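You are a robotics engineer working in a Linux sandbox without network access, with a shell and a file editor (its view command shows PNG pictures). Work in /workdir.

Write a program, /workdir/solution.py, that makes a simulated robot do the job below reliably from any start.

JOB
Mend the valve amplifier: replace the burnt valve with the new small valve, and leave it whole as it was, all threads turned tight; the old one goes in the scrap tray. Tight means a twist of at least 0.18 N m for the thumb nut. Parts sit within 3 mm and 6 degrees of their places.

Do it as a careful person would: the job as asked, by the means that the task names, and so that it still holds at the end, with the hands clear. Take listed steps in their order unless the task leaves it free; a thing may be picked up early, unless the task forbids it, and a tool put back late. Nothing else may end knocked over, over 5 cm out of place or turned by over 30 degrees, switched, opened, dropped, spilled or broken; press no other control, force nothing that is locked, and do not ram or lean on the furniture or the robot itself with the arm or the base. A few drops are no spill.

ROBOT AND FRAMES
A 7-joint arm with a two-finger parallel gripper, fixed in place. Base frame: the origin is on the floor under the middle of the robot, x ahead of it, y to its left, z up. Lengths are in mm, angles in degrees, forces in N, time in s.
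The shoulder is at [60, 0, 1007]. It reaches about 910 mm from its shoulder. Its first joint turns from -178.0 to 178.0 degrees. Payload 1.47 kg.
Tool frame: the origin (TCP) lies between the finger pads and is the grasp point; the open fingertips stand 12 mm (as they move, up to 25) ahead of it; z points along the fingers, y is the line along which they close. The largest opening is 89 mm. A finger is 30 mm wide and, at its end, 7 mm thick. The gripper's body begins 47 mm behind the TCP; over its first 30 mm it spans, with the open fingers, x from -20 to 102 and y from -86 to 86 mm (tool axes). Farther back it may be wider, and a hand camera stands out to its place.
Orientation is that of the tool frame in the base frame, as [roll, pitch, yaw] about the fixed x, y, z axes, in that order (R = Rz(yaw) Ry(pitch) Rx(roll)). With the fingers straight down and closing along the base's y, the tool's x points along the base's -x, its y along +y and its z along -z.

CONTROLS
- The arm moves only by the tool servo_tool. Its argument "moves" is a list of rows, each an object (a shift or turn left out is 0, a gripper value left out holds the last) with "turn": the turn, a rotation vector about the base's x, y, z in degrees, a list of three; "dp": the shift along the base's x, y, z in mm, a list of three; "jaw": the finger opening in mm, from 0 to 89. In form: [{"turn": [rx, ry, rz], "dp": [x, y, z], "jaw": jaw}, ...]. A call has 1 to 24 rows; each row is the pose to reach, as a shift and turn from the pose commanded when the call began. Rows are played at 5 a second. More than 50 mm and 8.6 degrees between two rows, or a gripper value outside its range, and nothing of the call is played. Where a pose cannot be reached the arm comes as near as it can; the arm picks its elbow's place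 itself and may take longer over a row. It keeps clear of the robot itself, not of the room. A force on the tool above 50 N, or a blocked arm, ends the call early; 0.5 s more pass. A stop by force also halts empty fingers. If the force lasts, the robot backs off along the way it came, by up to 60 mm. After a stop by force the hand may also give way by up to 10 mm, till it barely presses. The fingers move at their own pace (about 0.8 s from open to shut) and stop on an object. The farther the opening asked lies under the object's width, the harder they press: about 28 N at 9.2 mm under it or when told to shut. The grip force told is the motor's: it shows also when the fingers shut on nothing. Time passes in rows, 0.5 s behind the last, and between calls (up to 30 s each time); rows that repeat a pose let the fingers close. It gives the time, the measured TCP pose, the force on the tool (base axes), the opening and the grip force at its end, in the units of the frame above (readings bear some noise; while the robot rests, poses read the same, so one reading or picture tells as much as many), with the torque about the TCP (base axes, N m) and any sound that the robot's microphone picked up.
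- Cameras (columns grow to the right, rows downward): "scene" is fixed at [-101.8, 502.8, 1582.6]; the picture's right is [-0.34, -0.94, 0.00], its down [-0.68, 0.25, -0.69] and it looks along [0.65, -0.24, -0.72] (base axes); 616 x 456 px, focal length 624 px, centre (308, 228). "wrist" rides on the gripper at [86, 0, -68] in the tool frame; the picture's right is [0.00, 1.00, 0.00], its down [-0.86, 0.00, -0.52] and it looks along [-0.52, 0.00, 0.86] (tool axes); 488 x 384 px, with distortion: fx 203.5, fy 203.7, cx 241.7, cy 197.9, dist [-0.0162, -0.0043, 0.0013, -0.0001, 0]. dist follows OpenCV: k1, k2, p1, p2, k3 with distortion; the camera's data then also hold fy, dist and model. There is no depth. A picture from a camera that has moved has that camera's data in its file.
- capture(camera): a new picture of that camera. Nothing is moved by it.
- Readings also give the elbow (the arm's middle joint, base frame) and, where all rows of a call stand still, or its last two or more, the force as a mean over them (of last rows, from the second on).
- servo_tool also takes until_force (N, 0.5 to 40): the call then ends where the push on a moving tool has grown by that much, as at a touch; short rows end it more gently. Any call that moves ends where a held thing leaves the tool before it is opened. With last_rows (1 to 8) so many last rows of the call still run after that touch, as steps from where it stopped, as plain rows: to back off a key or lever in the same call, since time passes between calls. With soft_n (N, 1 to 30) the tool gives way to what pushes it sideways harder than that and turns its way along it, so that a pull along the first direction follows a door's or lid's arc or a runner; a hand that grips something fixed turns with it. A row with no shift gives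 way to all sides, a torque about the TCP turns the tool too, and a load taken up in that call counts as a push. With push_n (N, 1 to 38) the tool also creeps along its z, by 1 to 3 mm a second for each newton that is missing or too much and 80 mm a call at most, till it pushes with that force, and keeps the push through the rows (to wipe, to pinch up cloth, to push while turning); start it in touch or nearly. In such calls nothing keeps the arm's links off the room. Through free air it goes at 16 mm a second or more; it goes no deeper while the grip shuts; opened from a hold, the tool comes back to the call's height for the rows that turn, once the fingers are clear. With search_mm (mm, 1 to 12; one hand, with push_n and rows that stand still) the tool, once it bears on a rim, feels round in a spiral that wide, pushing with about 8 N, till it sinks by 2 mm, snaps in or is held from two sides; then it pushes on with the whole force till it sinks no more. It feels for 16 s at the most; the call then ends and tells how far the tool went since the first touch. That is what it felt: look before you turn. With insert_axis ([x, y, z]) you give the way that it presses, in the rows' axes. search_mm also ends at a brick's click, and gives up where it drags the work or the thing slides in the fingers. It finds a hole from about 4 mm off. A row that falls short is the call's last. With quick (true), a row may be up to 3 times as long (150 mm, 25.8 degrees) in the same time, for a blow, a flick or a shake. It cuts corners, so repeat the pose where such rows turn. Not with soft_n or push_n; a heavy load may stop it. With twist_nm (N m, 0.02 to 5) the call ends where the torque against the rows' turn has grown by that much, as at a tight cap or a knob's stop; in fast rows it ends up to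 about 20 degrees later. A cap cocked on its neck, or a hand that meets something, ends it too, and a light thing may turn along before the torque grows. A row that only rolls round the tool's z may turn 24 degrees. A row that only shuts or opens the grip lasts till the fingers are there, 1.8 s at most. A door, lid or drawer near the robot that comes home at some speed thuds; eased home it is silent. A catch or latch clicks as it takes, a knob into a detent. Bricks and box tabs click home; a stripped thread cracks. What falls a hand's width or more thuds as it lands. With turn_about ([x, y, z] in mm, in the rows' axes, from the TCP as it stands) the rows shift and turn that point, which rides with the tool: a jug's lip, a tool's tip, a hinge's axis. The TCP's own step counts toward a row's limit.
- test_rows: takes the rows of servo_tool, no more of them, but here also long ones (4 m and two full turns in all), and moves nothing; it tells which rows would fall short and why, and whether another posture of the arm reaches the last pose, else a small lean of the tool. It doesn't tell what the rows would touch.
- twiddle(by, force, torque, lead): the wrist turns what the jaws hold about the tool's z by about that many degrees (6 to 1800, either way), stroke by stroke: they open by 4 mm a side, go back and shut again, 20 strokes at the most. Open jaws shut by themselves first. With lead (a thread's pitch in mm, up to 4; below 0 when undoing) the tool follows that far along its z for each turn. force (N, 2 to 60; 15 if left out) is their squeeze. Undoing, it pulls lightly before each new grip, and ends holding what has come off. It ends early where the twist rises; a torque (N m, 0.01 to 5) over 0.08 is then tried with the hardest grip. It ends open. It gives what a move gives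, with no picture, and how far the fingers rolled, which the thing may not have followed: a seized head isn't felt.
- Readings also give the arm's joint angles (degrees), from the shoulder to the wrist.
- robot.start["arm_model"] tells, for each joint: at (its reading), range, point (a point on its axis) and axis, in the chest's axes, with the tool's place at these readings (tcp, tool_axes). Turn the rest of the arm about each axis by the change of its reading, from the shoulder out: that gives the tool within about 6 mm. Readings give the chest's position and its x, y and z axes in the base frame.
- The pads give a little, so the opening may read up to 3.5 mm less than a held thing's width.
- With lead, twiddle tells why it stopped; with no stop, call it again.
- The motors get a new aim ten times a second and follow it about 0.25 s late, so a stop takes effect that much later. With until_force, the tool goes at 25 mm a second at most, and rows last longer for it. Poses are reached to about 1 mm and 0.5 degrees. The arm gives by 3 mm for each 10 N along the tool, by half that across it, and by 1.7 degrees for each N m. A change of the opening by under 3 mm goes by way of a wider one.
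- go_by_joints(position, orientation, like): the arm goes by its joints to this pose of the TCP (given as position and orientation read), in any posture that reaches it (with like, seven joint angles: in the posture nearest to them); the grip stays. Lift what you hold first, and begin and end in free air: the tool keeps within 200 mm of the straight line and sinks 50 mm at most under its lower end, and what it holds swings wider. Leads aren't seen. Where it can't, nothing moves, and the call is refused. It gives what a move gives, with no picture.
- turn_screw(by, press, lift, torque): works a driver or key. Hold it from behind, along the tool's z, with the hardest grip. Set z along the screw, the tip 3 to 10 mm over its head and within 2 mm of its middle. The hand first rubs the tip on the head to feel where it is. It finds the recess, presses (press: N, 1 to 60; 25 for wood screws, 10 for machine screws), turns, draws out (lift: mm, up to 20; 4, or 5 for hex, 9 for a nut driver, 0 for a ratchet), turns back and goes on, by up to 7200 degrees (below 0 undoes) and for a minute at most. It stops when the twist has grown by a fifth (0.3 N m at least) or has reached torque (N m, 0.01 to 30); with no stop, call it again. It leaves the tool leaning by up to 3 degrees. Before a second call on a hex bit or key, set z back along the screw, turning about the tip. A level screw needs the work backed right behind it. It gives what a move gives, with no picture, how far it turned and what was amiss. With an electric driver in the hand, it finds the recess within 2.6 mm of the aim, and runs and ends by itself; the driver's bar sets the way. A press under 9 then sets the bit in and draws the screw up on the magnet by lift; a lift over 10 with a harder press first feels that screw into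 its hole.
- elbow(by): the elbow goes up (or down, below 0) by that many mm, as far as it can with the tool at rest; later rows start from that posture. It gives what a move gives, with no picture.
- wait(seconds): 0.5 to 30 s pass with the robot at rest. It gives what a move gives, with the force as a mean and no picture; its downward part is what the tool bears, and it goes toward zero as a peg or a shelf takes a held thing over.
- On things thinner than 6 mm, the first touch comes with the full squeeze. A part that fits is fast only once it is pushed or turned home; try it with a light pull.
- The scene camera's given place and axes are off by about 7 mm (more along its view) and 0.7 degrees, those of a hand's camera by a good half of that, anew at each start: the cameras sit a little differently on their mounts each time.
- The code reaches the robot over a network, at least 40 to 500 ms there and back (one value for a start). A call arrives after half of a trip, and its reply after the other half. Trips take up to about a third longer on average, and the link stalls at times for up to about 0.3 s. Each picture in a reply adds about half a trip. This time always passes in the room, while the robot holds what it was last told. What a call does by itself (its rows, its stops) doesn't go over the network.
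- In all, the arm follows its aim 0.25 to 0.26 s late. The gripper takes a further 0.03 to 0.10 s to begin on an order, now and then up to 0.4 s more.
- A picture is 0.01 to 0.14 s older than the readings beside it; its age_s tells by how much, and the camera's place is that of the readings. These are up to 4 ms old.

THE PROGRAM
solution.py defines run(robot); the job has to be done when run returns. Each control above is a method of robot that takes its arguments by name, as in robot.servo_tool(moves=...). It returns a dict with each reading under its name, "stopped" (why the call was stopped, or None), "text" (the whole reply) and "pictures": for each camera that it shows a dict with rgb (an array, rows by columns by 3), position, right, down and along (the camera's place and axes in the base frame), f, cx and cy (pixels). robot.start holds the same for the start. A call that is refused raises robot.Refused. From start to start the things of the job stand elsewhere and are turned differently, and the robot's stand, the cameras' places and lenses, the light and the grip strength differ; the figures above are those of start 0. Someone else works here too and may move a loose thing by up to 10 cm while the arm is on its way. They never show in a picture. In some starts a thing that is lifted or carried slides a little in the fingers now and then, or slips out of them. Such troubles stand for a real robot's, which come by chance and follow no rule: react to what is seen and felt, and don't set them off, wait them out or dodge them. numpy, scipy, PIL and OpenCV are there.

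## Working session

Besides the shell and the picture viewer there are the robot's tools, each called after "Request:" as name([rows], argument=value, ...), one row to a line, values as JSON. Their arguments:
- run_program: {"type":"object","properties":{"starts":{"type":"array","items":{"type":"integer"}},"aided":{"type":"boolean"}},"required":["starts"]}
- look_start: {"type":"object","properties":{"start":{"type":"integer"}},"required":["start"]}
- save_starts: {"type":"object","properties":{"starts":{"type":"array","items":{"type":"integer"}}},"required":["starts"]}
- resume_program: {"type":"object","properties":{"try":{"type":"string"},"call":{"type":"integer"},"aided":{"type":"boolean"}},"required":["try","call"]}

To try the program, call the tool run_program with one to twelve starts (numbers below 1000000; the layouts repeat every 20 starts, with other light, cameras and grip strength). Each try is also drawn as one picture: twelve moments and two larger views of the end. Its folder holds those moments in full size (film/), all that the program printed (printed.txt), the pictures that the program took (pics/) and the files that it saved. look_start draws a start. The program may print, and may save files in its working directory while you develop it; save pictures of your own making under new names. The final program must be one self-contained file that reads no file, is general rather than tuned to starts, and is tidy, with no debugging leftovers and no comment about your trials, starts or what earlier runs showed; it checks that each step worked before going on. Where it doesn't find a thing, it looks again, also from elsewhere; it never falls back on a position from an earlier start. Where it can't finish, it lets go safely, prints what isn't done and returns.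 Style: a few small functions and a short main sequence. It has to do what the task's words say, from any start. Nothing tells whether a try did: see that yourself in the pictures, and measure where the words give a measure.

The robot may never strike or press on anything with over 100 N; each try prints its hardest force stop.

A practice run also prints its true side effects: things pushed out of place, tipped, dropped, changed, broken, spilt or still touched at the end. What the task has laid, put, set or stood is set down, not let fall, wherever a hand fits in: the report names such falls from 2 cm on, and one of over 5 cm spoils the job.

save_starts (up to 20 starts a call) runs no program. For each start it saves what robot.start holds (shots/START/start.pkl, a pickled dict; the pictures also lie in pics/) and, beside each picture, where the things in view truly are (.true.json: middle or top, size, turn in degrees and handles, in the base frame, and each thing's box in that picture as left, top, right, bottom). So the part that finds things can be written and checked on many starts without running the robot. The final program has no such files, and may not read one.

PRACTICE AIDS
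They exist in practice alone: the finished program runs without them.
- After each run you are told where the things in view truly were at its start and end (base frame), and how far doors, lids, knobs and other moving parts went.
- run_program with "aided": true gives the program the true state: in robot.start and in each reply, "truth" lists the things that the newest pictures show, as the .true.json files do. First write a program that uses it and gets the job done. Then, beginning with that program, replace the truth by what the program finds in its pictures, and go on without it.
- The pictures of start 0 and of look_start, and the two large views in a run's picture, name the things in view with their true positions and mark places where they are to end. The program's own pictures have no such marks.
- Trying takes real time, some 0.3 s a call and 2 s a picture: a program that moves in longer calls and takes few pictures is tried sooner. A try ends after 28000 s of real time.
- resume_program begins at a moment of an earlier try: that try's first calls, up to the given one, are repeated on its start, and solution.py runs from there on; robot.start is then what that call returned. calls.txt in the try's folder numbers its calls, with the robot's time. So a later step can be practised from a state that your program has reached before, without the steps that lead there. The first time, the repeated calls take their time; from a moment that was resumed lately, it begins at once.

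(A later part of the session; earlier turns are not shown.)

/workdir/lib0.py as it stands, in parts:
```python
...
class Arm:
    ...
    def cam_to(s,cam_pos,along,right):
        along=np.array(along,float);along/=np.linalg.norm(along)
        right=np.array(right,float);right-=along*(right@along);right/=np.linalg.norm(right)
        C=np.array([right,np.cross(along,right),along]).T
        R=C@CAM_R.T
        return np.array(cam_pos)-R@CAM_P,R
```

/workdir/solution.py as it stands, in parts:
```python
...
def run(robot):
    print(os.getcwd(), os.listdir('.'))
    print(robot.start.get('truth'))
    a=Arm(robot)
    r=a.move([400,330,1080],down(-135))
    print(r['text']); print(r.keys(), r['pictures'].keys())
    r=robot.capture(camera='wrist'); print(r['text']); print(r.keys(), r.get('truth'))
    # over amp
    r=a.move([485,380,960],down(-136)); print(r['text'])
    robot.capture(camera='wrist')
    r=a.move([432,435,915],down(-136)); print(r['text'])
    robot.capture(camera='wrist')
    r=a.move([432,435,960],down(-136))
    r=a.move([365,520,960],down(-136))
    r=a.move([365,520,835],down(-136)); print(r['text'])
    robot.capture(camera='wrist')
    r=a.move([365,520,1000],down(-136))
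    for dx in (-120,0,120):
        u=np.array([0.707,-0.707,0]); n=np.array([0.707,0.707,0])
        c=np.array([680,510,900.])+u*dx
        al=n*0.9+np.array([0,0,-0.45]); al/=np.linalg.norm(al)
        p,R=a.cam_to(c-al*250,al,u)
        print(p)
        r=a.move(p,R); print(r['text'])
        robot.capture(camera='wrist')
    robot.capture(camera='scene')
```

```bash
cd /workdir; cat > tools.py <<'EOF'
import numpy as np, json, pickle, cv2
def load_cam(p):
    c=json.load(open(p)); 
    for k in ('position','right','down','along'): c[k]=np.array(c[k],float)
    return c
def ray(c,u,v):
    K=np.array([[c['f'],0,c['cx']],[0,c.get('fy',c['f']),c['cy']],[0,0,1]])
    x,y=cv2.undistortPoints(np.array([[[u,v]]],float),K,np.array(c.get('dist',[0]*5),float))[0,0]
    return c['right']*x+c['down']*y+c['along']
def onz(c,u,v,z):
    d=ray(c,u,v); return c['position']+d*(z-c['position'][2])/d[2]
def proj(c,P):
    P=np.atleast_2d(P)-c['position']
    x=P@c['right']/(P@c['along']); y=P@c['down']/(P@c['along'])
    k1,k2,p1,p2,k3=c.get('dist',[0]*5); r2=x*x+y*y; f=1+k1*r2+k2*r2*r2+k3*r2**3
    xd=x*f+2*p1*x*y+p2*(r2+2*x*x); yd=y*f+p1*(r2+2*y*y)+2*p2*x*y
    return np.stack([c['f']*xd+c['cx'],c.get('fy',c['f'])*yd+c['cy']],1)
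EOF
python3 -c "
from tools import *
c=load_cam('shots/0/pics/000_scene.json')
print(onz(c,78,408,750),onz(c,207,213,750),onz(c,107,80,1015), onz(c,152,373,774))
c=load_cam('shots/1/pics/000_scene.json')
print(onz(c,937-616,163,750),onz(c,1102-616,281,750),onz(c,1000-616,19,1015),onz(c,1196-616,120,1015))
"; ls runs/*
```

```text
[421.6029332  667.22892515 750.        ] [749.27767477 397.39542757 750.        ] [ 834.40280475  511.83009113 1015.        ] [426.72342917 554.72748035 774.        ]
[377.55880314 695.05581856 750.        ] [685.00719763 394.93467182 750.        ] [ 488.33788761  819.63791898 1015.        ] [ 788.27443352  508.11060243 1015.        ]
pics
```

```bash
cd /workdir; python3 - <<'EOF'
s=open('solution.py').read()
s=s.replace("u=np.array([0.707,-0.707,0]); n=np.array([0.707,0.707,0])","u=np.array([0.772,-0.636,0]); n=np.array([0.636,0.772,0])")
s=s.replace("c=np.array([680,510,900.])+u*dx","c=np.array([630,586,900.])+u*dx")
s=s.replace("al=n*0.9+np.array([0,0,-0.45])","al=n*0.8+np.array([0,0,-0.6])")
s=s.replace("c-al*250","c-al*205")
open('solution.py','w').write(s)
EOF
python3 -c "
from lib0 import *
for dx in (-120,0,120):
    u=np.array([0.772,-0.636,0]); n=np.array([0.636,0.772,0])
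    c=np.array([630,586,900.])+u*dx
    al=n*0.8+np.array([0,0,-0.6]); al/=np.linalg.norm(al)
    p,R=Arm.cam_to(None,c-al*205,al,u)
    print(p,R.round(2))
"
```

```text
[470.67999641 581.38137929 930.66372272] [[ 0.06  0.77  0.63]
 [ 0.08 -0.64  0.77]
 [ 1.   -0.   -0.1 ]]
[563.31999641 505.06137929 930.66372272] [[ 0.06  0.77  0.63]
 [ 0.08 -0.64  0.77]
 [ 1.   -0.   -0.1 ]]
[655.95999641 428.74137929 930.66372272] [[ 0.06  0.77  0.63]
 [ 0.08 -0.64  0.77]
 [ 1.   -0.   -0.1 ]]
```

```bash
cd /workdir; sed -i 's/al\*205,al,u)/al*205,al,-u)/' solution.py; tail -15 solution.py
```

```text
    robot.capture(camera='wrist')
    r=a.move([432,435,960],down(-136))
    r=a.move([365,520,960],down(-136))
    r=a.move([365,520,835],down(-136)); print(r['text'])
    robot.capture(camera='wrist')
    r=a.move([365,520,1000],down(-136))
    for dx in (-120,0,120):
        u=np.array([0.772,-0.636,0]); n=np.array([0.636,0.772,0])
        c=np.array([630,586,900.])+u*dx
        al=n*0.8+np.array([0,0,-0.6]); al/=np.linalg.norm(al)
        p,R=a.cam_to(c-al*205,al,-u)
        print(p)
        r=a.move(p,R); print(r['text'])
        robot.capture(camera='wrist')
    robot.capture(camera='scene')
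```

Request:
run_program(starts=[0], aided=true)

```text
start 0: the program ran to its end; ended at 20 s after 18 calls; force stops 1, the hardest at 58 N; side effects: none; picture: runs/003_start0/film.png
truly, at the start (base frame, mm): valve amplifier middle [506.0, 400.0, 819.0], turned -46.0 degrees; valve cage middle [485.0, 380.0, 838.0], turned -46.0 degrees; tall valve middle [485.0, 380.0, 838.0], turned -46.0 degrees; tall valve middle [513.0, 352.0, 838.0], turned -46.0 degrees; small valve middle [365.0, 520.0, 777.0], turned -57.0 degrees; shield can middle [458.0, 409.0, 833.0], turned -46.0 degrees; thumb nut middle [432.0, 435.0, 884.0], turned -46.0 degrees; thumb nut middle [538.0, 326.0, 884.0], turned -46.0 degrees; scrap top [749.0, 307.0, 754.0], turned -53.0 degrees
truly, at the end (base frame, mm): valve amplifier middle [557.0, 357.0, 819.0], turned -37.0 degrees; valve cage middle [540.0, 335.0, 838.0], turned -37.0 degrees; tall valve middle [540.0, 335.0, 838.0], turned -37.0 degrees; tall valve middle [572.0, 311.0, 838.0], turned -37.0 degrees; small valve middle [365.0, 520.0, 777.0], turned -57.0 degrees; shield can middle [508.0, 359.0, 833.0], turned -37.0 degrees; thumb nut middle [479.0, 381.0, 884.0], turned -56.0 degrees; thumb nut middle [600.0, 289.0, 884.0], turned -38.0 degrees; scrap top [749.0, 307.0, 754.0], turned -53.0 degrees; scrap tray middle [749.0, 307.0, 764.0], turned -53.0 degrees; amplifier leaflet middle [625.0, 611.0, 883.0], turned -40.0 degrees; ink pad middle [944.0, 343.0, 758.0], turned -45.0 degrees; valve holder middle [416.0, 560.0, 762.0], turned -54.0 degrees
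, [-0.0001, -0.0001, 1.0]]
stops so far: 1, the hardest at 58 N
stopped in row 4: the force on the tool passed its limit at 58 N (the readings are from after the stop); the commanded pose is now the measured one
t: 12.4
position: [436.1, 436.6, 883.4]
orientation: [-177.7, 0.7, -137.3]
wrist_force: [-0.6, -2.9, 3.4]
ft_torque: [-0.14, -0.08, -0.08]
gripper_width: 89.8
finger_force: 0.8
joint angles: [174.9, -61.5, -96.8, 93.9, -63.9, 83.3, -137.3]
elbow: [325.0, 29.5, 1141.3]
joints allow a turn about the tool's z of: [310.0, -40.0]
chest position: [-0.1, -0.1, 1007.0]
chest axes: [[1.0, 0.0, 0.0001], [0.0, 1.0, 0.0001], [-0.0001, -0.0001, 1.0]]
stops so far: 1, the hardest at 58 N
stopped in row 4: the force on the tool passed its limit at 58 N (the readings are from after the stop); the commanded pose is now the measured one
[499.95856207 616.92077032 992.07382624]
t: 14.9
position: [434.5, 446.2, 894.0]
orientation: [-179.0, 1.1, -136.8]
wrist_force: [-0.5, -0.4, 1.2]
ft_torque: [0.0, 0.0, 0.0]
gripper_width: 88.7
finger_force: 0.0
joint angles: [175.5, -68.4, -89.8, 91.7, -69.9, 89.4, -136.0]
elbow: [333.7, 32.1, 1115.1]
out of reach, approached as far as the arm can: row 1 (row 1: joint 1 at its end (1 is at the shoulder); short by 29.0 mm and 4.0 degrees)
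joints allow a turn about the tool's z of: [310.0, -40.0]
chest position: [-0.0, 0.0, 1007.0]
chest axes: [[1.0, 0.0, 0.0], [0.0, 1.0, 0.0], [0.0, 0.0, 1.0]]
stops so far: 1, the hardest at 58 N
[592.59856207 540.60077032 992.07382624]
t: 17.0
position: [522.9, 374.1, 894.8]
orientation: [-179.0, 1.7, -136.7]
wrist_force: [-2.3, 8.3, -1.2]
ft_torque: [0.02, -0.03, -0.31]
gripper_width: 88.7
finger_force: 0.1
joint angles: [166.2, -70.0, -89.3, 89.1, -71.8, 90.1, -147.8]
elbow: [339.9, -15.7, 1110.3]
joints allow a turn about the tool's z of: [330.0, -20.0]
chest position: [-0.0, 0.2, 1007.0]
chest axes: [[1.0, 0.0, 0.0], [0.0, 1.0, -0.0002], [0.0, 0.0002, 1.0]]
stops so far: 1, the hardest at 58 N
[685.23856207 464.28077032 992.07382624]
t: 19.1
position: [619.1, 292.8, 893.7]
orientation: [-178.7, 1.3, -137.0]
wrist_force: [0.9, -1.0, -0.2]
ft_torque: [0.06, 0.01, 0.01]
gripper_width: 88.7
finger_force: 0.1
joint angles: [162.6, -71.1, -91.8, 77.7, -72.8, 91.4, -162.7]
elbow: [339.1, -34.8, 1098.4]
joints allow a turn about the tool's z of: [350.0, -10.0]
chest position: [-0.0, -0.1, 1007.0]
chest axes: [[1.0, -0.0001, 0.0], [0.0001, 1.0, 0.0], [0.0, 0.0, 1.0]]
stops so far: 1, the hardest at 58 N
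```

```bash
cd /workdir; ls -R runs/003_start0; cat runs/003_start0/calls.txt; head -c 6000 runs/003_start0/printed.txt
```

```text
runs/003_start0:
calls.txt
film
film.png
pics
printed.txt
solution.py

runs/003_start0/film:
00_0s.png
01_0s.png
02_5s.png
03_5s.png
04_11s.png
05_11s.png
06_17s.png
07_17s.png
08_20s.png
09_20s.png
10_20s.png
11_20s.png

runs/003_start0/pics:
000_scene.json
000_scene.png
000_wrist.json
000_wrist.png
002_wrist.json
002_wrist.png
004_wrist.json
004_wrist.png
007_wrist.json
007_wrist.png
012_wrist.json
012_wrist.png
015_wrist.json
015_wrist.png
018_wrist.json
018_wrist.png
020_wrist.json
020_wrist.png
021_scene.json
021_scene.png
1 2.6 s servo_tool
2 2.9 s capture
3 4.8 s servo_tool
4 5.1 s capture
5 7.3 s servo_tool
6 7.7 s capture
7 9.8 s servo_tool
8 10.8 s servo_tool
9 12.4 s servo_tool
10 12.8 s capture
11 13.9 s servo_tool
12 14.9 s servo_tool
13 15.2 s capture
14 17.0 s servo_tool
15 17.3 s capture
16 19.1 s servo_tool
17 19.4 s capture
18 19.7 s capture
/workdir/runs/003_start0 ['.link', 'solution.py', 'printed.txt', 'pics']
[{'name': 'valve amplifier', 'centre': [506.0, 400.0, 819.0], 'size': [220.0, 140.0, 138.0], 'yaw': -46.0, 'tilt': 0, 'foot_top_z': [750.0, 888.0]}, {'name': 'valve cage', 'centre': [485.0, 380.0, 838.0], 'size': [180.0, 50.0, 76.0], 'yaw': -46.0, 'tilt': 0, 'foot_top_z': [800.0, 876.0]}, {'name': 'tall valve', 'centre': [485.0, 380.0, 838.0], 'size': [22.0, 22.0, 65.0], 'yaw': -46.0, 'tilt': 0, 'foot_top_z': [805.0, 870.0]}, {'name': 'tall valve', 'centre': [513.0, 352.0, 838.0], 'size': [22.0, 22.0, 65.0], 'yaw': -46.0, 'tilt': 0, 'foot_top_z': [805.0, 870.0]}, {'name': 'small valve', 'centre': [365.0, 520.0, 777.0], 'size': [21.0, 21.0, 54.0], 'yaw': -57.0, 'tilt': 0, 'foot_top_z': [750.0, 804.0]}, {'name': 'shield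 can', 'centre': [458.0, 409.0, 833.0], 'size': [28.0, 28.0, 65.0], 'yaw': -46.0, 'tilt': 0, 'foot_top_z': [800.0, 865.0]}, {'name': 'thumb nut', 'centre': [432.0, 435.0, 884.0], 'size': [26.0, 26.0, 16.0], 'yaw': -46.0, 'tilt': 0, 'foot_top_z': [876.0, 892.0]}, {'name': 'thumb nut', 'centre': [538.0, 326.0, 884.0], 'size': [26.0, 26.0, 16.0], 'yaw': -46.0, 'tilt': 0, 'foot_top_z': [876.0, 892.0]}, {'name': 'scrap', 'top': [749.0, 307.0, 754.0], 'size': [114.0, 94.0], 'yaw': -53.0}]
t: 2.6
position: [399.5, 329.8, 1079.6]
orientation: [179.9, -0.2, -135.0]
wrist_force: [0.1, -0.1, -0.1]
ft_torque: [0.0, 0.0, 0.0]
gripper_width: 88.8
finger_force: 0.0
joint angles: [135.0, -13.5, -82.1, 99.0, -13.4, 83.2, -170.3]
elbow: [137.7, -7.2, 1294.4]
joints allow a turn about the tool's z of: [350.0, -40.0]
chest position: [-0.0, 0.0, 1007.0]
chest axes: [[1.0, 0.0001, 0.0], [-0.0001, 1.0, 0.0], [0.0, 0.0, 1.0]]
dict_keys(['stopped', 'text', 't', 'position', 'orientation', 'wrist_force', 'ft_torque', 'gripper_width', 'finger_force', 'joint angles', 'elbow', "joints allow a turn about the tool's z of", 'chest position', 'chest axes', 'truth', 'pictures']) dict_keys([])
taken
dict_keys(['stopped', 'text', 'taken', 'truth', 'pictures']) [{'name': 'valve amplifier', 'centre': [506.0, 400.0, 819.0], 'size': [220.0, 140.0, 138.0], 'yaw': -46.0, 'tilt': 0, 'foot_top_z': [750.0, 888.0]}, {'name': 'valve cage', 'centre': [485.0, 380.0, 838.0], 'size': [180.0, 50.0, 76.0], 'yaw': -46.0, 'tilt': 0, 'foot_top_z': [800.0, 876.0]}, {'name': 'small valve', 'centre': [365.0, 520.0, 777.0], 'size': [21.0, 21.0, 54.0], 'yaw': -57.0, 'tilt': 0, 'foot_top_z': [750.0, 804.0]}, {'name': 'shield can', 'centre': [458.0, 409.0, 833.0], 'size': [28.0, 28.0, 65.0], 'yaw': -46.0, 'tilt': 0, 'foot_top_z': [800.0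, 865.0]}, {'name': 'thumb nut', 'centre': [432.0, 435.0, 884.0], 'size': [26.0, 26.0, 16.0], 'yaw': -46.0, 'tilt': 0, 'foot_top_z': [876.0, 892.0]}, {'name': 'thumb nut', 'centre': [538.0, 326.0, 884.0], 'size': [26.0, 26.0, 16.0], 'yaw': -46.0, 'tilt': 0, 'foot_top_z': [876.0, 892.0]}, {'name': 'scrap', 'top': [749.0, 307.0, 754.0], 'size': [114.0, 94.0], 'yaw': -53.0}, {'name': 'valve holder', 'centre': [416.0, 560.0, 762.0], 'size': [60.0, 60.0, 24.0], 'yaw': -54.0, 'tilt': 0, 'foot_top_z': [750.0, 774.0]}, {'name': 'amplifier leaflet', 'centre': [625.0, 611.0, 883.0], 'size': [420.0, 193.0, 265.0], 'yaw': -40.0, 'tilt': 0, 'foot_top_z': [750.0, 1015.0]}]
t: 4.8
position: [484.5, 380.3, 960.3]
orientation: [-179.9, 0.1, -135.9]
wrist_force: [-0.3, 1.1, 0.4]
ft_torque: [0.05, 0.03, -0.05]
gripper_width: 88.8
finger_force: 0.1
joint angles: [168.7, -42.5, -105.5, 90.4, -41.6, 79.3, -156.7]
elbow: [273.7, 8.5, 1209.1]
joints allow a turn about the tool's z of: [330.0, -20.0]
chest position: [-0.0, 0.0, 1007.0]
chest axes: [[1.0, 0.0, 0.0], [0.0, 1.0, 0.0], [0.0, 0.0, 1.0]]
t: 7.3
position: [433.5, 434.0, 914.9]
orientation: [180.0, 0.1, -135.9]
wrist_force: [0.9, 0.1, 0.2]
ft_torque: [-0.02, 0.02, 0.0]
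gripper_width: 88.8
finger_force: 0.0
joint angles: [175.1, -49.9, -103.4, 93.5, -49.7, 77.5, -145.0]
elbow: [295.9, 31.5, 1185.8]
joints allow a turn about the tool's z of: [320.0, -30.0]
chest position: [-0.0, 0.0, 1007.0]
chest axes: [[1.0, 0.0, 0.0], [0.0, 1.0, 0.0], [0.0, 0.0, 1.0]]
STOPPED t: 12.4
position: [436.1, 436.6, 883.4]
orientation: [-177.7, 0.7, -137.3]
wrist_force: [-0.6, -2.9, 3.4]
ft_torque: [-0.14, -0.08, -0.08]
gripper_width: 89.8
finger_force: 0.8
joint angles: [174.9, -61.5, -96.8, 93.9, -63.9, 83.3, -137.3]
elbow: [325.0, 29.5, 1141.3]
joints allow a turn about the tool's z of: [310.0, -40.0]
chest position: [-0.1, -0.1, 1007.0]
chest axes: [[1.0, 0.0, 0.0001], [0.0, 1.0, 0.0001], [-0.0001, -0.0001, 1.0]]
stops so far: 1, the hardest at 58 N
stopped in row 4: the force on the tool passed its limit at 58 N (the readings are from after the stop); the commanded pose is now the measured one
t: 12.4
position: [436.1, 436.6, 883.4]
orientation: [-177.7, 0.7, -137.3]
wrist_force: [-0.6, -2.9, 3.4]
ft_torque: [-0.14, -0.08, -0.08]
gripper_width: 89.8
finger_force: 0.8
joint angles: [174.9, -61.5, -96.8, 93.9, -63.9, 83.3, -137.3]
elbow: [325.0, 29.5, 1141.3]
joints allow a turn about the tool's z of: [310.0, -40.0]
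chest position: [-0.1, -0.1, 1007.0]
chest axes: [[1.0, 0.0, 0.0001], [0.0, 1.0, 0.0001], [-0.0001, -0.0001, 1.0]]
stops so far: 1, the hardest at 58 N
stopped in row 4: the force on the tool passed its limit at 58 N (the readings are from after the stop); the commanded pose is now the measured one
[499.95856207 616.92077032 992.07382624]
t: 14.9
position: [434.5, 446.2, 894.0]
orientation: [-179.0, 1.1, -136.8]
wrist_force: [-0.5, -0.4, 1.2]
ft_torque: [0.0, 0.0, 0.0]
gripper_width: 88.7
finger_force: 0.0
joint angles: [175.5, -68.4, -89.8, 91.7, -69.9, 89.4, -136.0]
elbow: [333.7, 32.1, 1115.1]
out of reach, approached as far as the arm can: row 1 (row 1: joint 1 at its end (1 is at the shoulder); short by 29.0 mm and 4.0 degrees)
joints allow a turn about the tool's z of: [310.0, -40.0]
chest position: [-0.0, 0.0, 1007.0]
chest axes: [[1.0, 0.0, 0.0], [0.0, 1.0, 0.0], [0.0, 0.0, 1.0]]
stops so far: 1, the 
```

View /workdir/runs/003_start0/film.png

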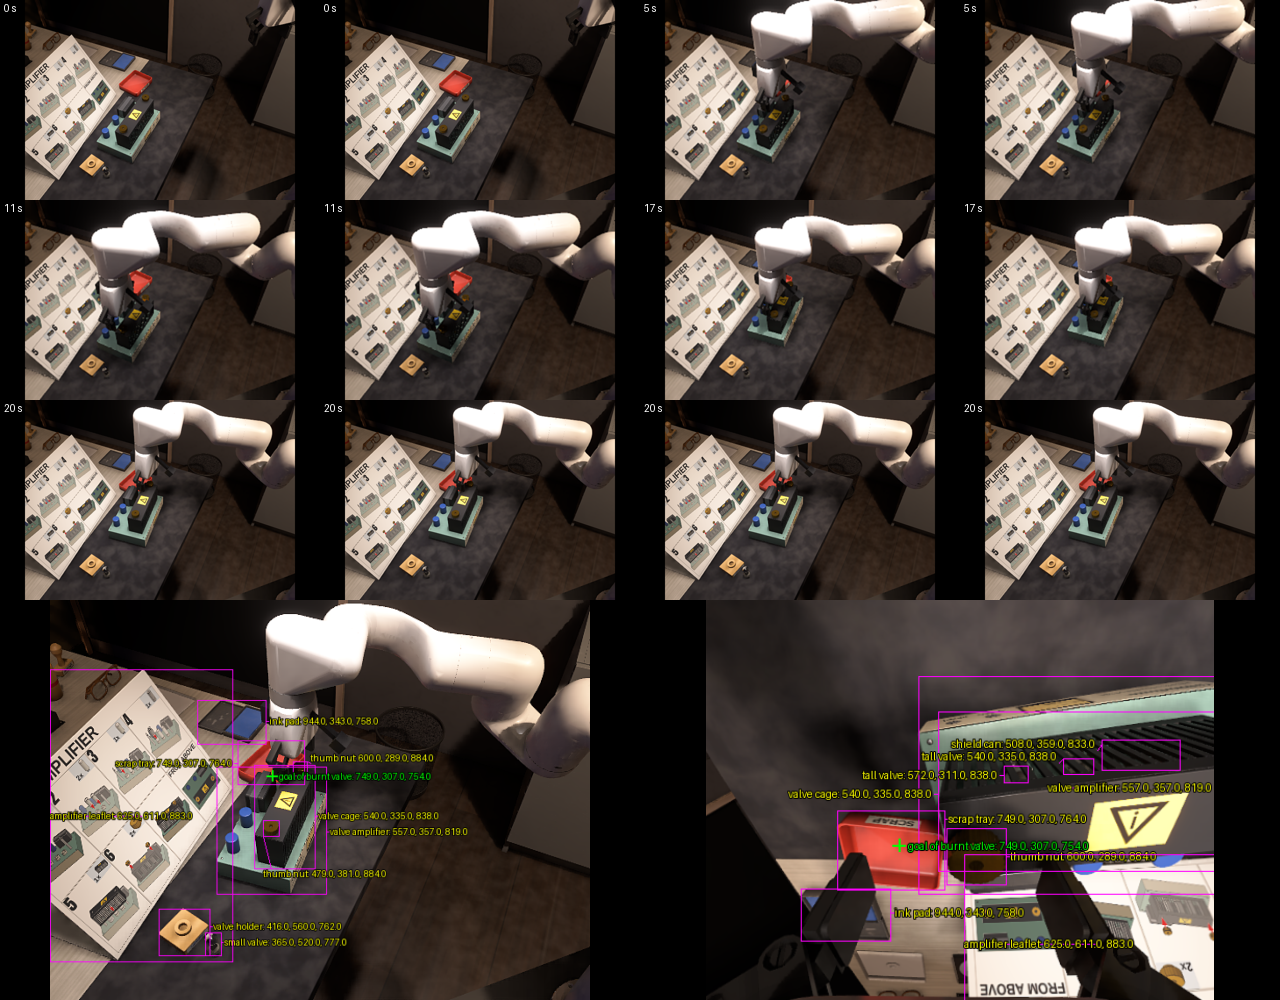

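```bash
cd /workdir; cat > mont.py <<'EOF'
import sys
from PIL import Image, ImageDraw
def mont(paths,out,cols=2,scale=1.0,crop=None):
    ims=[Image.open(p).convert('RGB') for p in paths]
    if crop: ims=[i.crop(crop) for i in ims]
    ims=[i.resize((int(i.width*scale),int(i.height*scale)),Image.LANCZOS) for i in ims]
    w=max(i.width for i in ims);h=max(i.height for i in ims)
    M=Image.new('RGB',(w*cols,h*((len(ims)+cols-1)//cols)))
    for k,i in enumerate(ims):
        ImageDraw.Draw(i).text((2,2),paths[k].split('/')[-1],fill=(0,255,0))
        M.paste(i,((k%cols)*w,(k//cols)*h))
    M.save(out)
if __name__=='__main__':
    out=sys.argv[1];cols=int(sys.argv[2]);scale=float(sys.argv[3]);a=sys.argv[4:]
    crop=None
    if a[0].startswith('crop='): crop=tuple(map(int,a[0][5:].split(',')));a=a[1:]
    mont(a,out,cols,scale,crop)
EOF
python3 mont.py view/a.png 2 1.6 runs/003_start0/pics/00{2,4,7}_wrist.png runs/003_start0/pics/012_wrist.png
```

```text
(no output)
```

View /workdir/view/a.png

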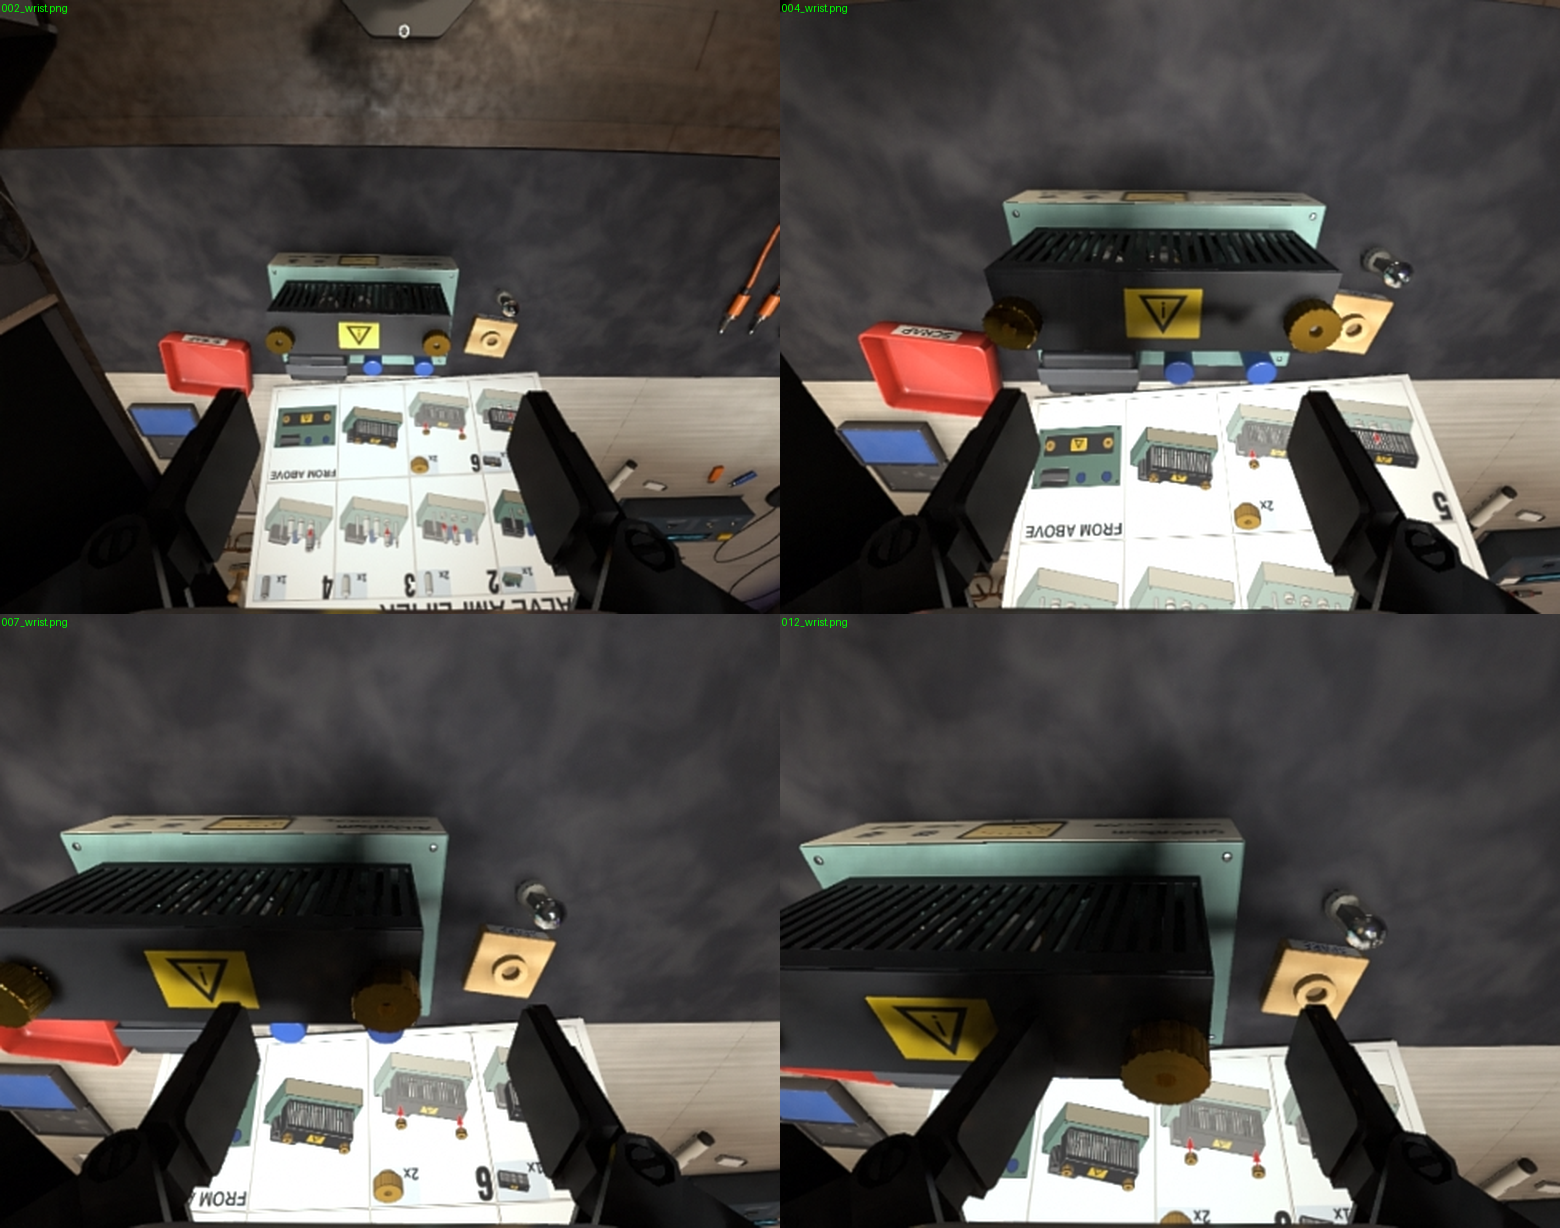

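```bash
cd /workdir; cat > lib0.py <<'EOF'
import numpy as np, json, math, time
from scipy.spatial.transform import Rotation as Rot

def rot_of(r): return Rot.from_euler('xyz', r['orientation'], degrees=True).as_matrix()
def Rz(a): return Rot.from_euler('z', a, degrees=True).as_matrix()
def wrap(a): return (a+180)%360-180
def down(yaw, tilt=0.0):
    """tool pointing down, tool x along heading yaw; tilt about tool y"""
    c,s=math.cos(math.radians(yaw)),math.sin(math.radians(yaw))
    R=np.array([[c,s,0],[s,-c,0],[0,0,-1.0]])
    return R@Rot.from_euler('y',tilt,degrees=True).as_matrix()
CAM_P=np.array([86,0,-68.])
CAM_R=np.array([[0,1,0],[-0.8556,0,-0.5177],[-0.5177,0,0.8556]]).T
def cam_to(cam_pos,along,right):
    along=np.array(along,float);along/=np.linalg.norm(along)
    right=np.array(right,float);right-=along*(right@along);right/=np.linalg.norm(right)
    C=np.array([right,np.cross(along,right),along]).T
    R=Rot.from_matrix(C@CAM_R.T).as_matrix()
    return np.array(cam_pos)-R@CAM_P,R
class Fail(Exception): pass
def brief(r):
    t=r['text'].split('\n')
    keep=[l for l in t if not l.startswith(('chest','elbow','joints allow','stops so far'))]
    return ' | '.join(keep)
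class Arm:
    def __init__(s, robot):
        s.robot=robot; s.r=robot.start; s.verbose=True
    @property
    def p(s): return np.array(s.r['position'],float)
    @property
    def R(s): return rot_of(s.r)
    @property
    def yaw(s): R=s.R; return math.degrees(math.atan2(R[1,0],R[0,0]))
    def call(s,name,**kw):
        r=getattr(s.robot,name)(**kw)
        if 'position' in r: s.r=r
        if s.verbose: print(name,{k:v for k,v in kw.items() if k!='moves'},'->',brief(r))
        return r
    def move(s,p=None,R=None,jaw=None,step=40,ang=8,check=True,**kw):
        p=s.p if p is None else np.array(p,float); R=s.R if R is None else R
        while True:
            dp=p-s.p; rv=Rot.from_matrix(R@s.R.T).as_rotvec(degrees=True)
            n=max(1,int(math.ceil(max(np.linalg.norm(dp)/step,np.linalg.norm(rv)/ang))))
            rows=[]
            for i in range(1,min(n,24)+1):
                row={'dp':(dp*i/n).tolist(),'turn':(rv*i/n).tolist()}
                if jaw is not None: row['jaw']=jaw
                rows.append(row)
            r=s.call('servo_tool',moves=rows,**kw)
            if r['stopped'] or 'out of reach' in r['text']:
                if check and not kw: raise Fail('move')
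                return r
            if n<=24: return r
    def rel(s,dp,**kw): return s.move(s.p+np.array(dp,float),**kw)
    def jaw(s,w,n=1): return s.call('servo_tool',moves=[{'jaw':w}]*n)
    def joints_to(s,p,R,j7=None):
        az=math.degrees(math.atan2(p[1],p[0]-60))
        yaw=math.degrees(math.atan2(R[1,0],R[0,0]))
        like=[az,10,0,80,0,80,wrap(az-yaw) if j7 is None else j7]
        return s.call('go_by_joints',position=list(map(float,p)),orientation=Rot.from_matrix(R).as_euler('xyz',degrees=True).tolist(),like=like)
    def cap(s,cam='wrist'):
        r=s.robot.capture(camera=cam); s.truth=r.get('truth'); return r['pictures'][cam]
def find(truth,name): return [t for t in truth if t['name']==name]
EOF
cat lib0.py > solution.py; cat >> solution.py <<'EOF'
def run(robot):
    a=Arm(robot)
    a.joints_to([400,420,1100],down(-45))
    a.cap(); print(a.truth)
    L=find(a.truth,'amplifier leaflet')
    if not L:
        a.joints_to([400,420,1100],down(-90))
        a.cap(); print(a.truth)
        L=find(a.truth,'amplifier leaflet')
    L=L[0]
    y=math.radians(L['yaw']); u=np.array([math.cos(y),math.sin(y),0]); n=np.array([-u[1],u[0],0]); ez=np.array([0,0,1.])
    c0=np.array(L['centre'])-n*32
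    up=n*math.sin(math.radians(28))+ez*math.cos(math.radians(28))
    al=n*math.cos(math.radians(45))-ez*math.sin(math.radians(45))
    for h,xs in ((55,(-150,-50,50,150)),(-75,(150,50,-50,-150))):
        for dx in xs:
            c=c0+u*dx+up*h
            p,R=cam_to(c-al*150,al,-ez)
            if R[:,0]@u<0: p,R=cam_to(c-al*150,al,ez)
            print(p,R.round(2))
            a.move(p,R)
            a.cap()
EOF
```

```text
(no output)
```

Request:
run_program(starts=[8], aided=true)

```text
start 8: the program ran to its end; ended at 24 s after 18 calls; force stops 0; side effects: none; picture: runs/004_start8/film.png
truly, at the start (base frame, mm): valve amplifier middle [230.0, 351.0, 819.0], turned -39.0 degrees; valve cage middle [212.0, 329.0, 838.0], turned -39.0 degrees; small valve middle [214.0, 630.0, 777.0], turned -54.0 degrees; thumb nut middle [153.0, 377.0, 884.0], turned -39.0 degrees; thumb nut middle [271.0, 282.0, 884.0], turned -39.0 degrees; scrap top [509.0, 266.0, 754.0], turned -74.0 degrees; scrap tray middle [509.0, 266.0, 764.0], turned -74.0 degrees
truly, at the end (base frame, mm): valve amplifier middle [230.0, 351.0, 819.0], turned -39.0 degrees; small valve middle [214.0, 630.0, 777.0], turned -54.0 degrees; scrap top [509.0, 266.0, 754.0], turned -74.0 degrees; amplifier leaflet middle [472.0, 576.0, 883.0], turned -46.0 degrees; valve holder middle [119.0, 483.0, 762.0], turned -41.0 degrees; disc write button middle [384.0, 888.0, 782.0], slid to -0.0 (shut 0.0, open 2.0); battery charger middle [558.0, 841.0, 762.0], turned -45.0 degrees; disc writer middle [407.0, 987.0, 772.0], turned -45.0 degrees; disc writer lid middle [412.0, 992.0, 798.0], turned to -0.0 degrees (shut 0.0, open 100.0)
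truly, parts that move: disc write button slides from 0 (shut) to 2 (open) mm: -0 at the start, -0 to -0 on the way, -0 at the end; disc writer lid turns from 0 (shut) to 100 (open) degrees: -0 at the start, -0 to -0 on the way, -0 at the end; white disc case lid turns from 0 (shut) to 170 (open) degrees: -0 at the start, -0 to -0 on the way, -0 at the end
6 ]]
servo_tool {} -> t: 11.5 | position: [378.3, 612.1, 961.7] | orientation: [-130.4, -21.5, -69.1] | wrist_force: [1.4, 0.4, -0.2] | ft_torque: [-0.01, 0.0, 0.01] | gripper_width: 88.7 | finger_force: 0.1 | joint angles: [79.8, 33.9, -6.2, 85.0, -58.2, 57.5, 166.0]
[451.57002459 540.11279631 965.00849443] [[ 0.33 -0.51  0.79]
 [-0.87 -0.49  0.05]
 [ 0.37 -0.71 -0.6 ]]
servo_tool {} -> t: 13.4 | position: [452.6, 541.7, 966.9] | orientation: [-130.4, -21.5, -69.1] | wrist_force: [0.0, -0.8, -0.3] | ft_torque: [-0.03, 0.02, 0.0] | gripper_width: 88.7 | finger_force: 0.1 | joint angles: [73.0, 25.6, -9.7, 97.5, -62.6, 47.0, 165.4]
[521.03586163 468.17881628 965.00849443] [[ 0.33 -0.51  0.79]
 [-0.87 -0.49  0.05]
 [ 0.37 -0.71 -0.6 ]]
servo_tool {} -> t: 15.3 | position: [521.1, 466.5, 965.5] | orientation: [-130.7, -21.4, -69.3] | wrist_force: [1.0, 0.0, 0.2] | ft_torque: [-0.02, 0.03, 0.03] | gripper_width: 88.7 | finger_force: 0.0 | joint angles: [65.7, 20.4, -13.9, 105.8, -67.2, 36.6, 164.1]
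[477.1336162  425.78291068 850.22530736] [[ 0.33 -0.51  0.79]
 [-0.87 -0.49  0.05]
 [ 0.37 -0.71 -0.6 ]]
servo_tool {} -> t: 18.1 | position: [477.0, 427.9, 849.7] | orientation: [-130.7, -21.5, -69.2] | wrist_force: [-1.3, 0.2, -0.4] | ft_torque: [-0.03, 0.0, -0.01] | gripper_width: 88.7 | finger_force: 0.2 | joint angles: [109.6, 43.0, -63.7, 121.8, -52.7, 8.2, 174.3]
[407.66777916 497.71689071 850.22530736] [[ 0.33 -0.51  0.79]
 [-0.87 -0.49  0.05]
 [ 0.37 -0.71 -0.6 ]]
servo_tool {} -> t: 19.9 | position: [405.7, 496.1, 846.1] | orientation: [-130.4, -21.6, -69.1] | wrist_force: [0.2, 0.0, -0.2] | ft_torque: [-0.02, -0.03, -0.04] | gripper_width: 88.7 | finger_force: 0.0 | joint angles: [120.4, 48.3, -62.4, 117.8, -29.7, 16.9, 162.5]
[338.20194211 569.65087074 850.22530736] [[ 0.33 -0.51  0.79]
 [-0.87 -0.49  0.05]
 [ 0.37 -0.71 -0.6 ]]
servo_tool {} -> t: 21.8 | position: [341.0, 567.4, 851.9] | orientation: [-130.4, -21.6, -69.1] | wrist_force: [0.9, -0.3, 0.8] | ft_torque: [0.0, 0.01, 0.01] | gripper_width: 88.7 | finger_force: 0.1 | joint angles: [124.1, 53.4, -59.1, 105.5, -17.3, 29.5, 157.2]
[268.73610507 641.58485078 850.22530736] [[ 0.33 -0.51  0.79]
 [-0.87 -0.49  0.05]
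 [ 0.37 -0.71 -0.6 ]]
servo_tool {} -> t: 23.7 | position: [269.0, 642.7, 853.2] | orientation: [-130.8, -21.3, -69.0] | wrist_force: [-0.9, 0.5, 1.1] | ft_torque: [0.01, -0.04, 0.0] | gripper_width: 88.7 | finger_force: 0.0 | joint angles: [121.6, 59.5, -53.1, 85.3, -12.4, 45.0, 157.2]
```

```bash
cd /workdir; ls runs/004_start8/pics; python3 - <<'EOF'
from PIL import Image
import glob
ps=sorted(glob.glob('runs/004_start8/pics/*wrist.png'))[-8:]
for g in (0,1):
    M=Image.new('RGB',(384*2*2,488*2*2))
    for k,p in enumerate(ps[4*g:4*g+4]):
        i=Image.open(p).rotate(-90,expand=True).resize((768,976),Image.LANCZOS)
        M.paste(i,((k%2)*768,(k//2)*976))
    M.save(f'view/l{g}.png')
EOF
```

```text
000_scene.json
000_scene.png
000_wrist.json
000_wrist.png
003_wrist.json
003_wrist.png
005_wrist.json
005_wrist.png
008_wrist.json
008_wrist.png
010_wrist.json
010_wrist.png
012_wrist.json
012_wrist.png
015_wrist.json
015_wrist.png
017_wrist.json
017_wrist.png
019_wrist.json
019_wrist.png
022_wrist.json
022_wrist.png
```

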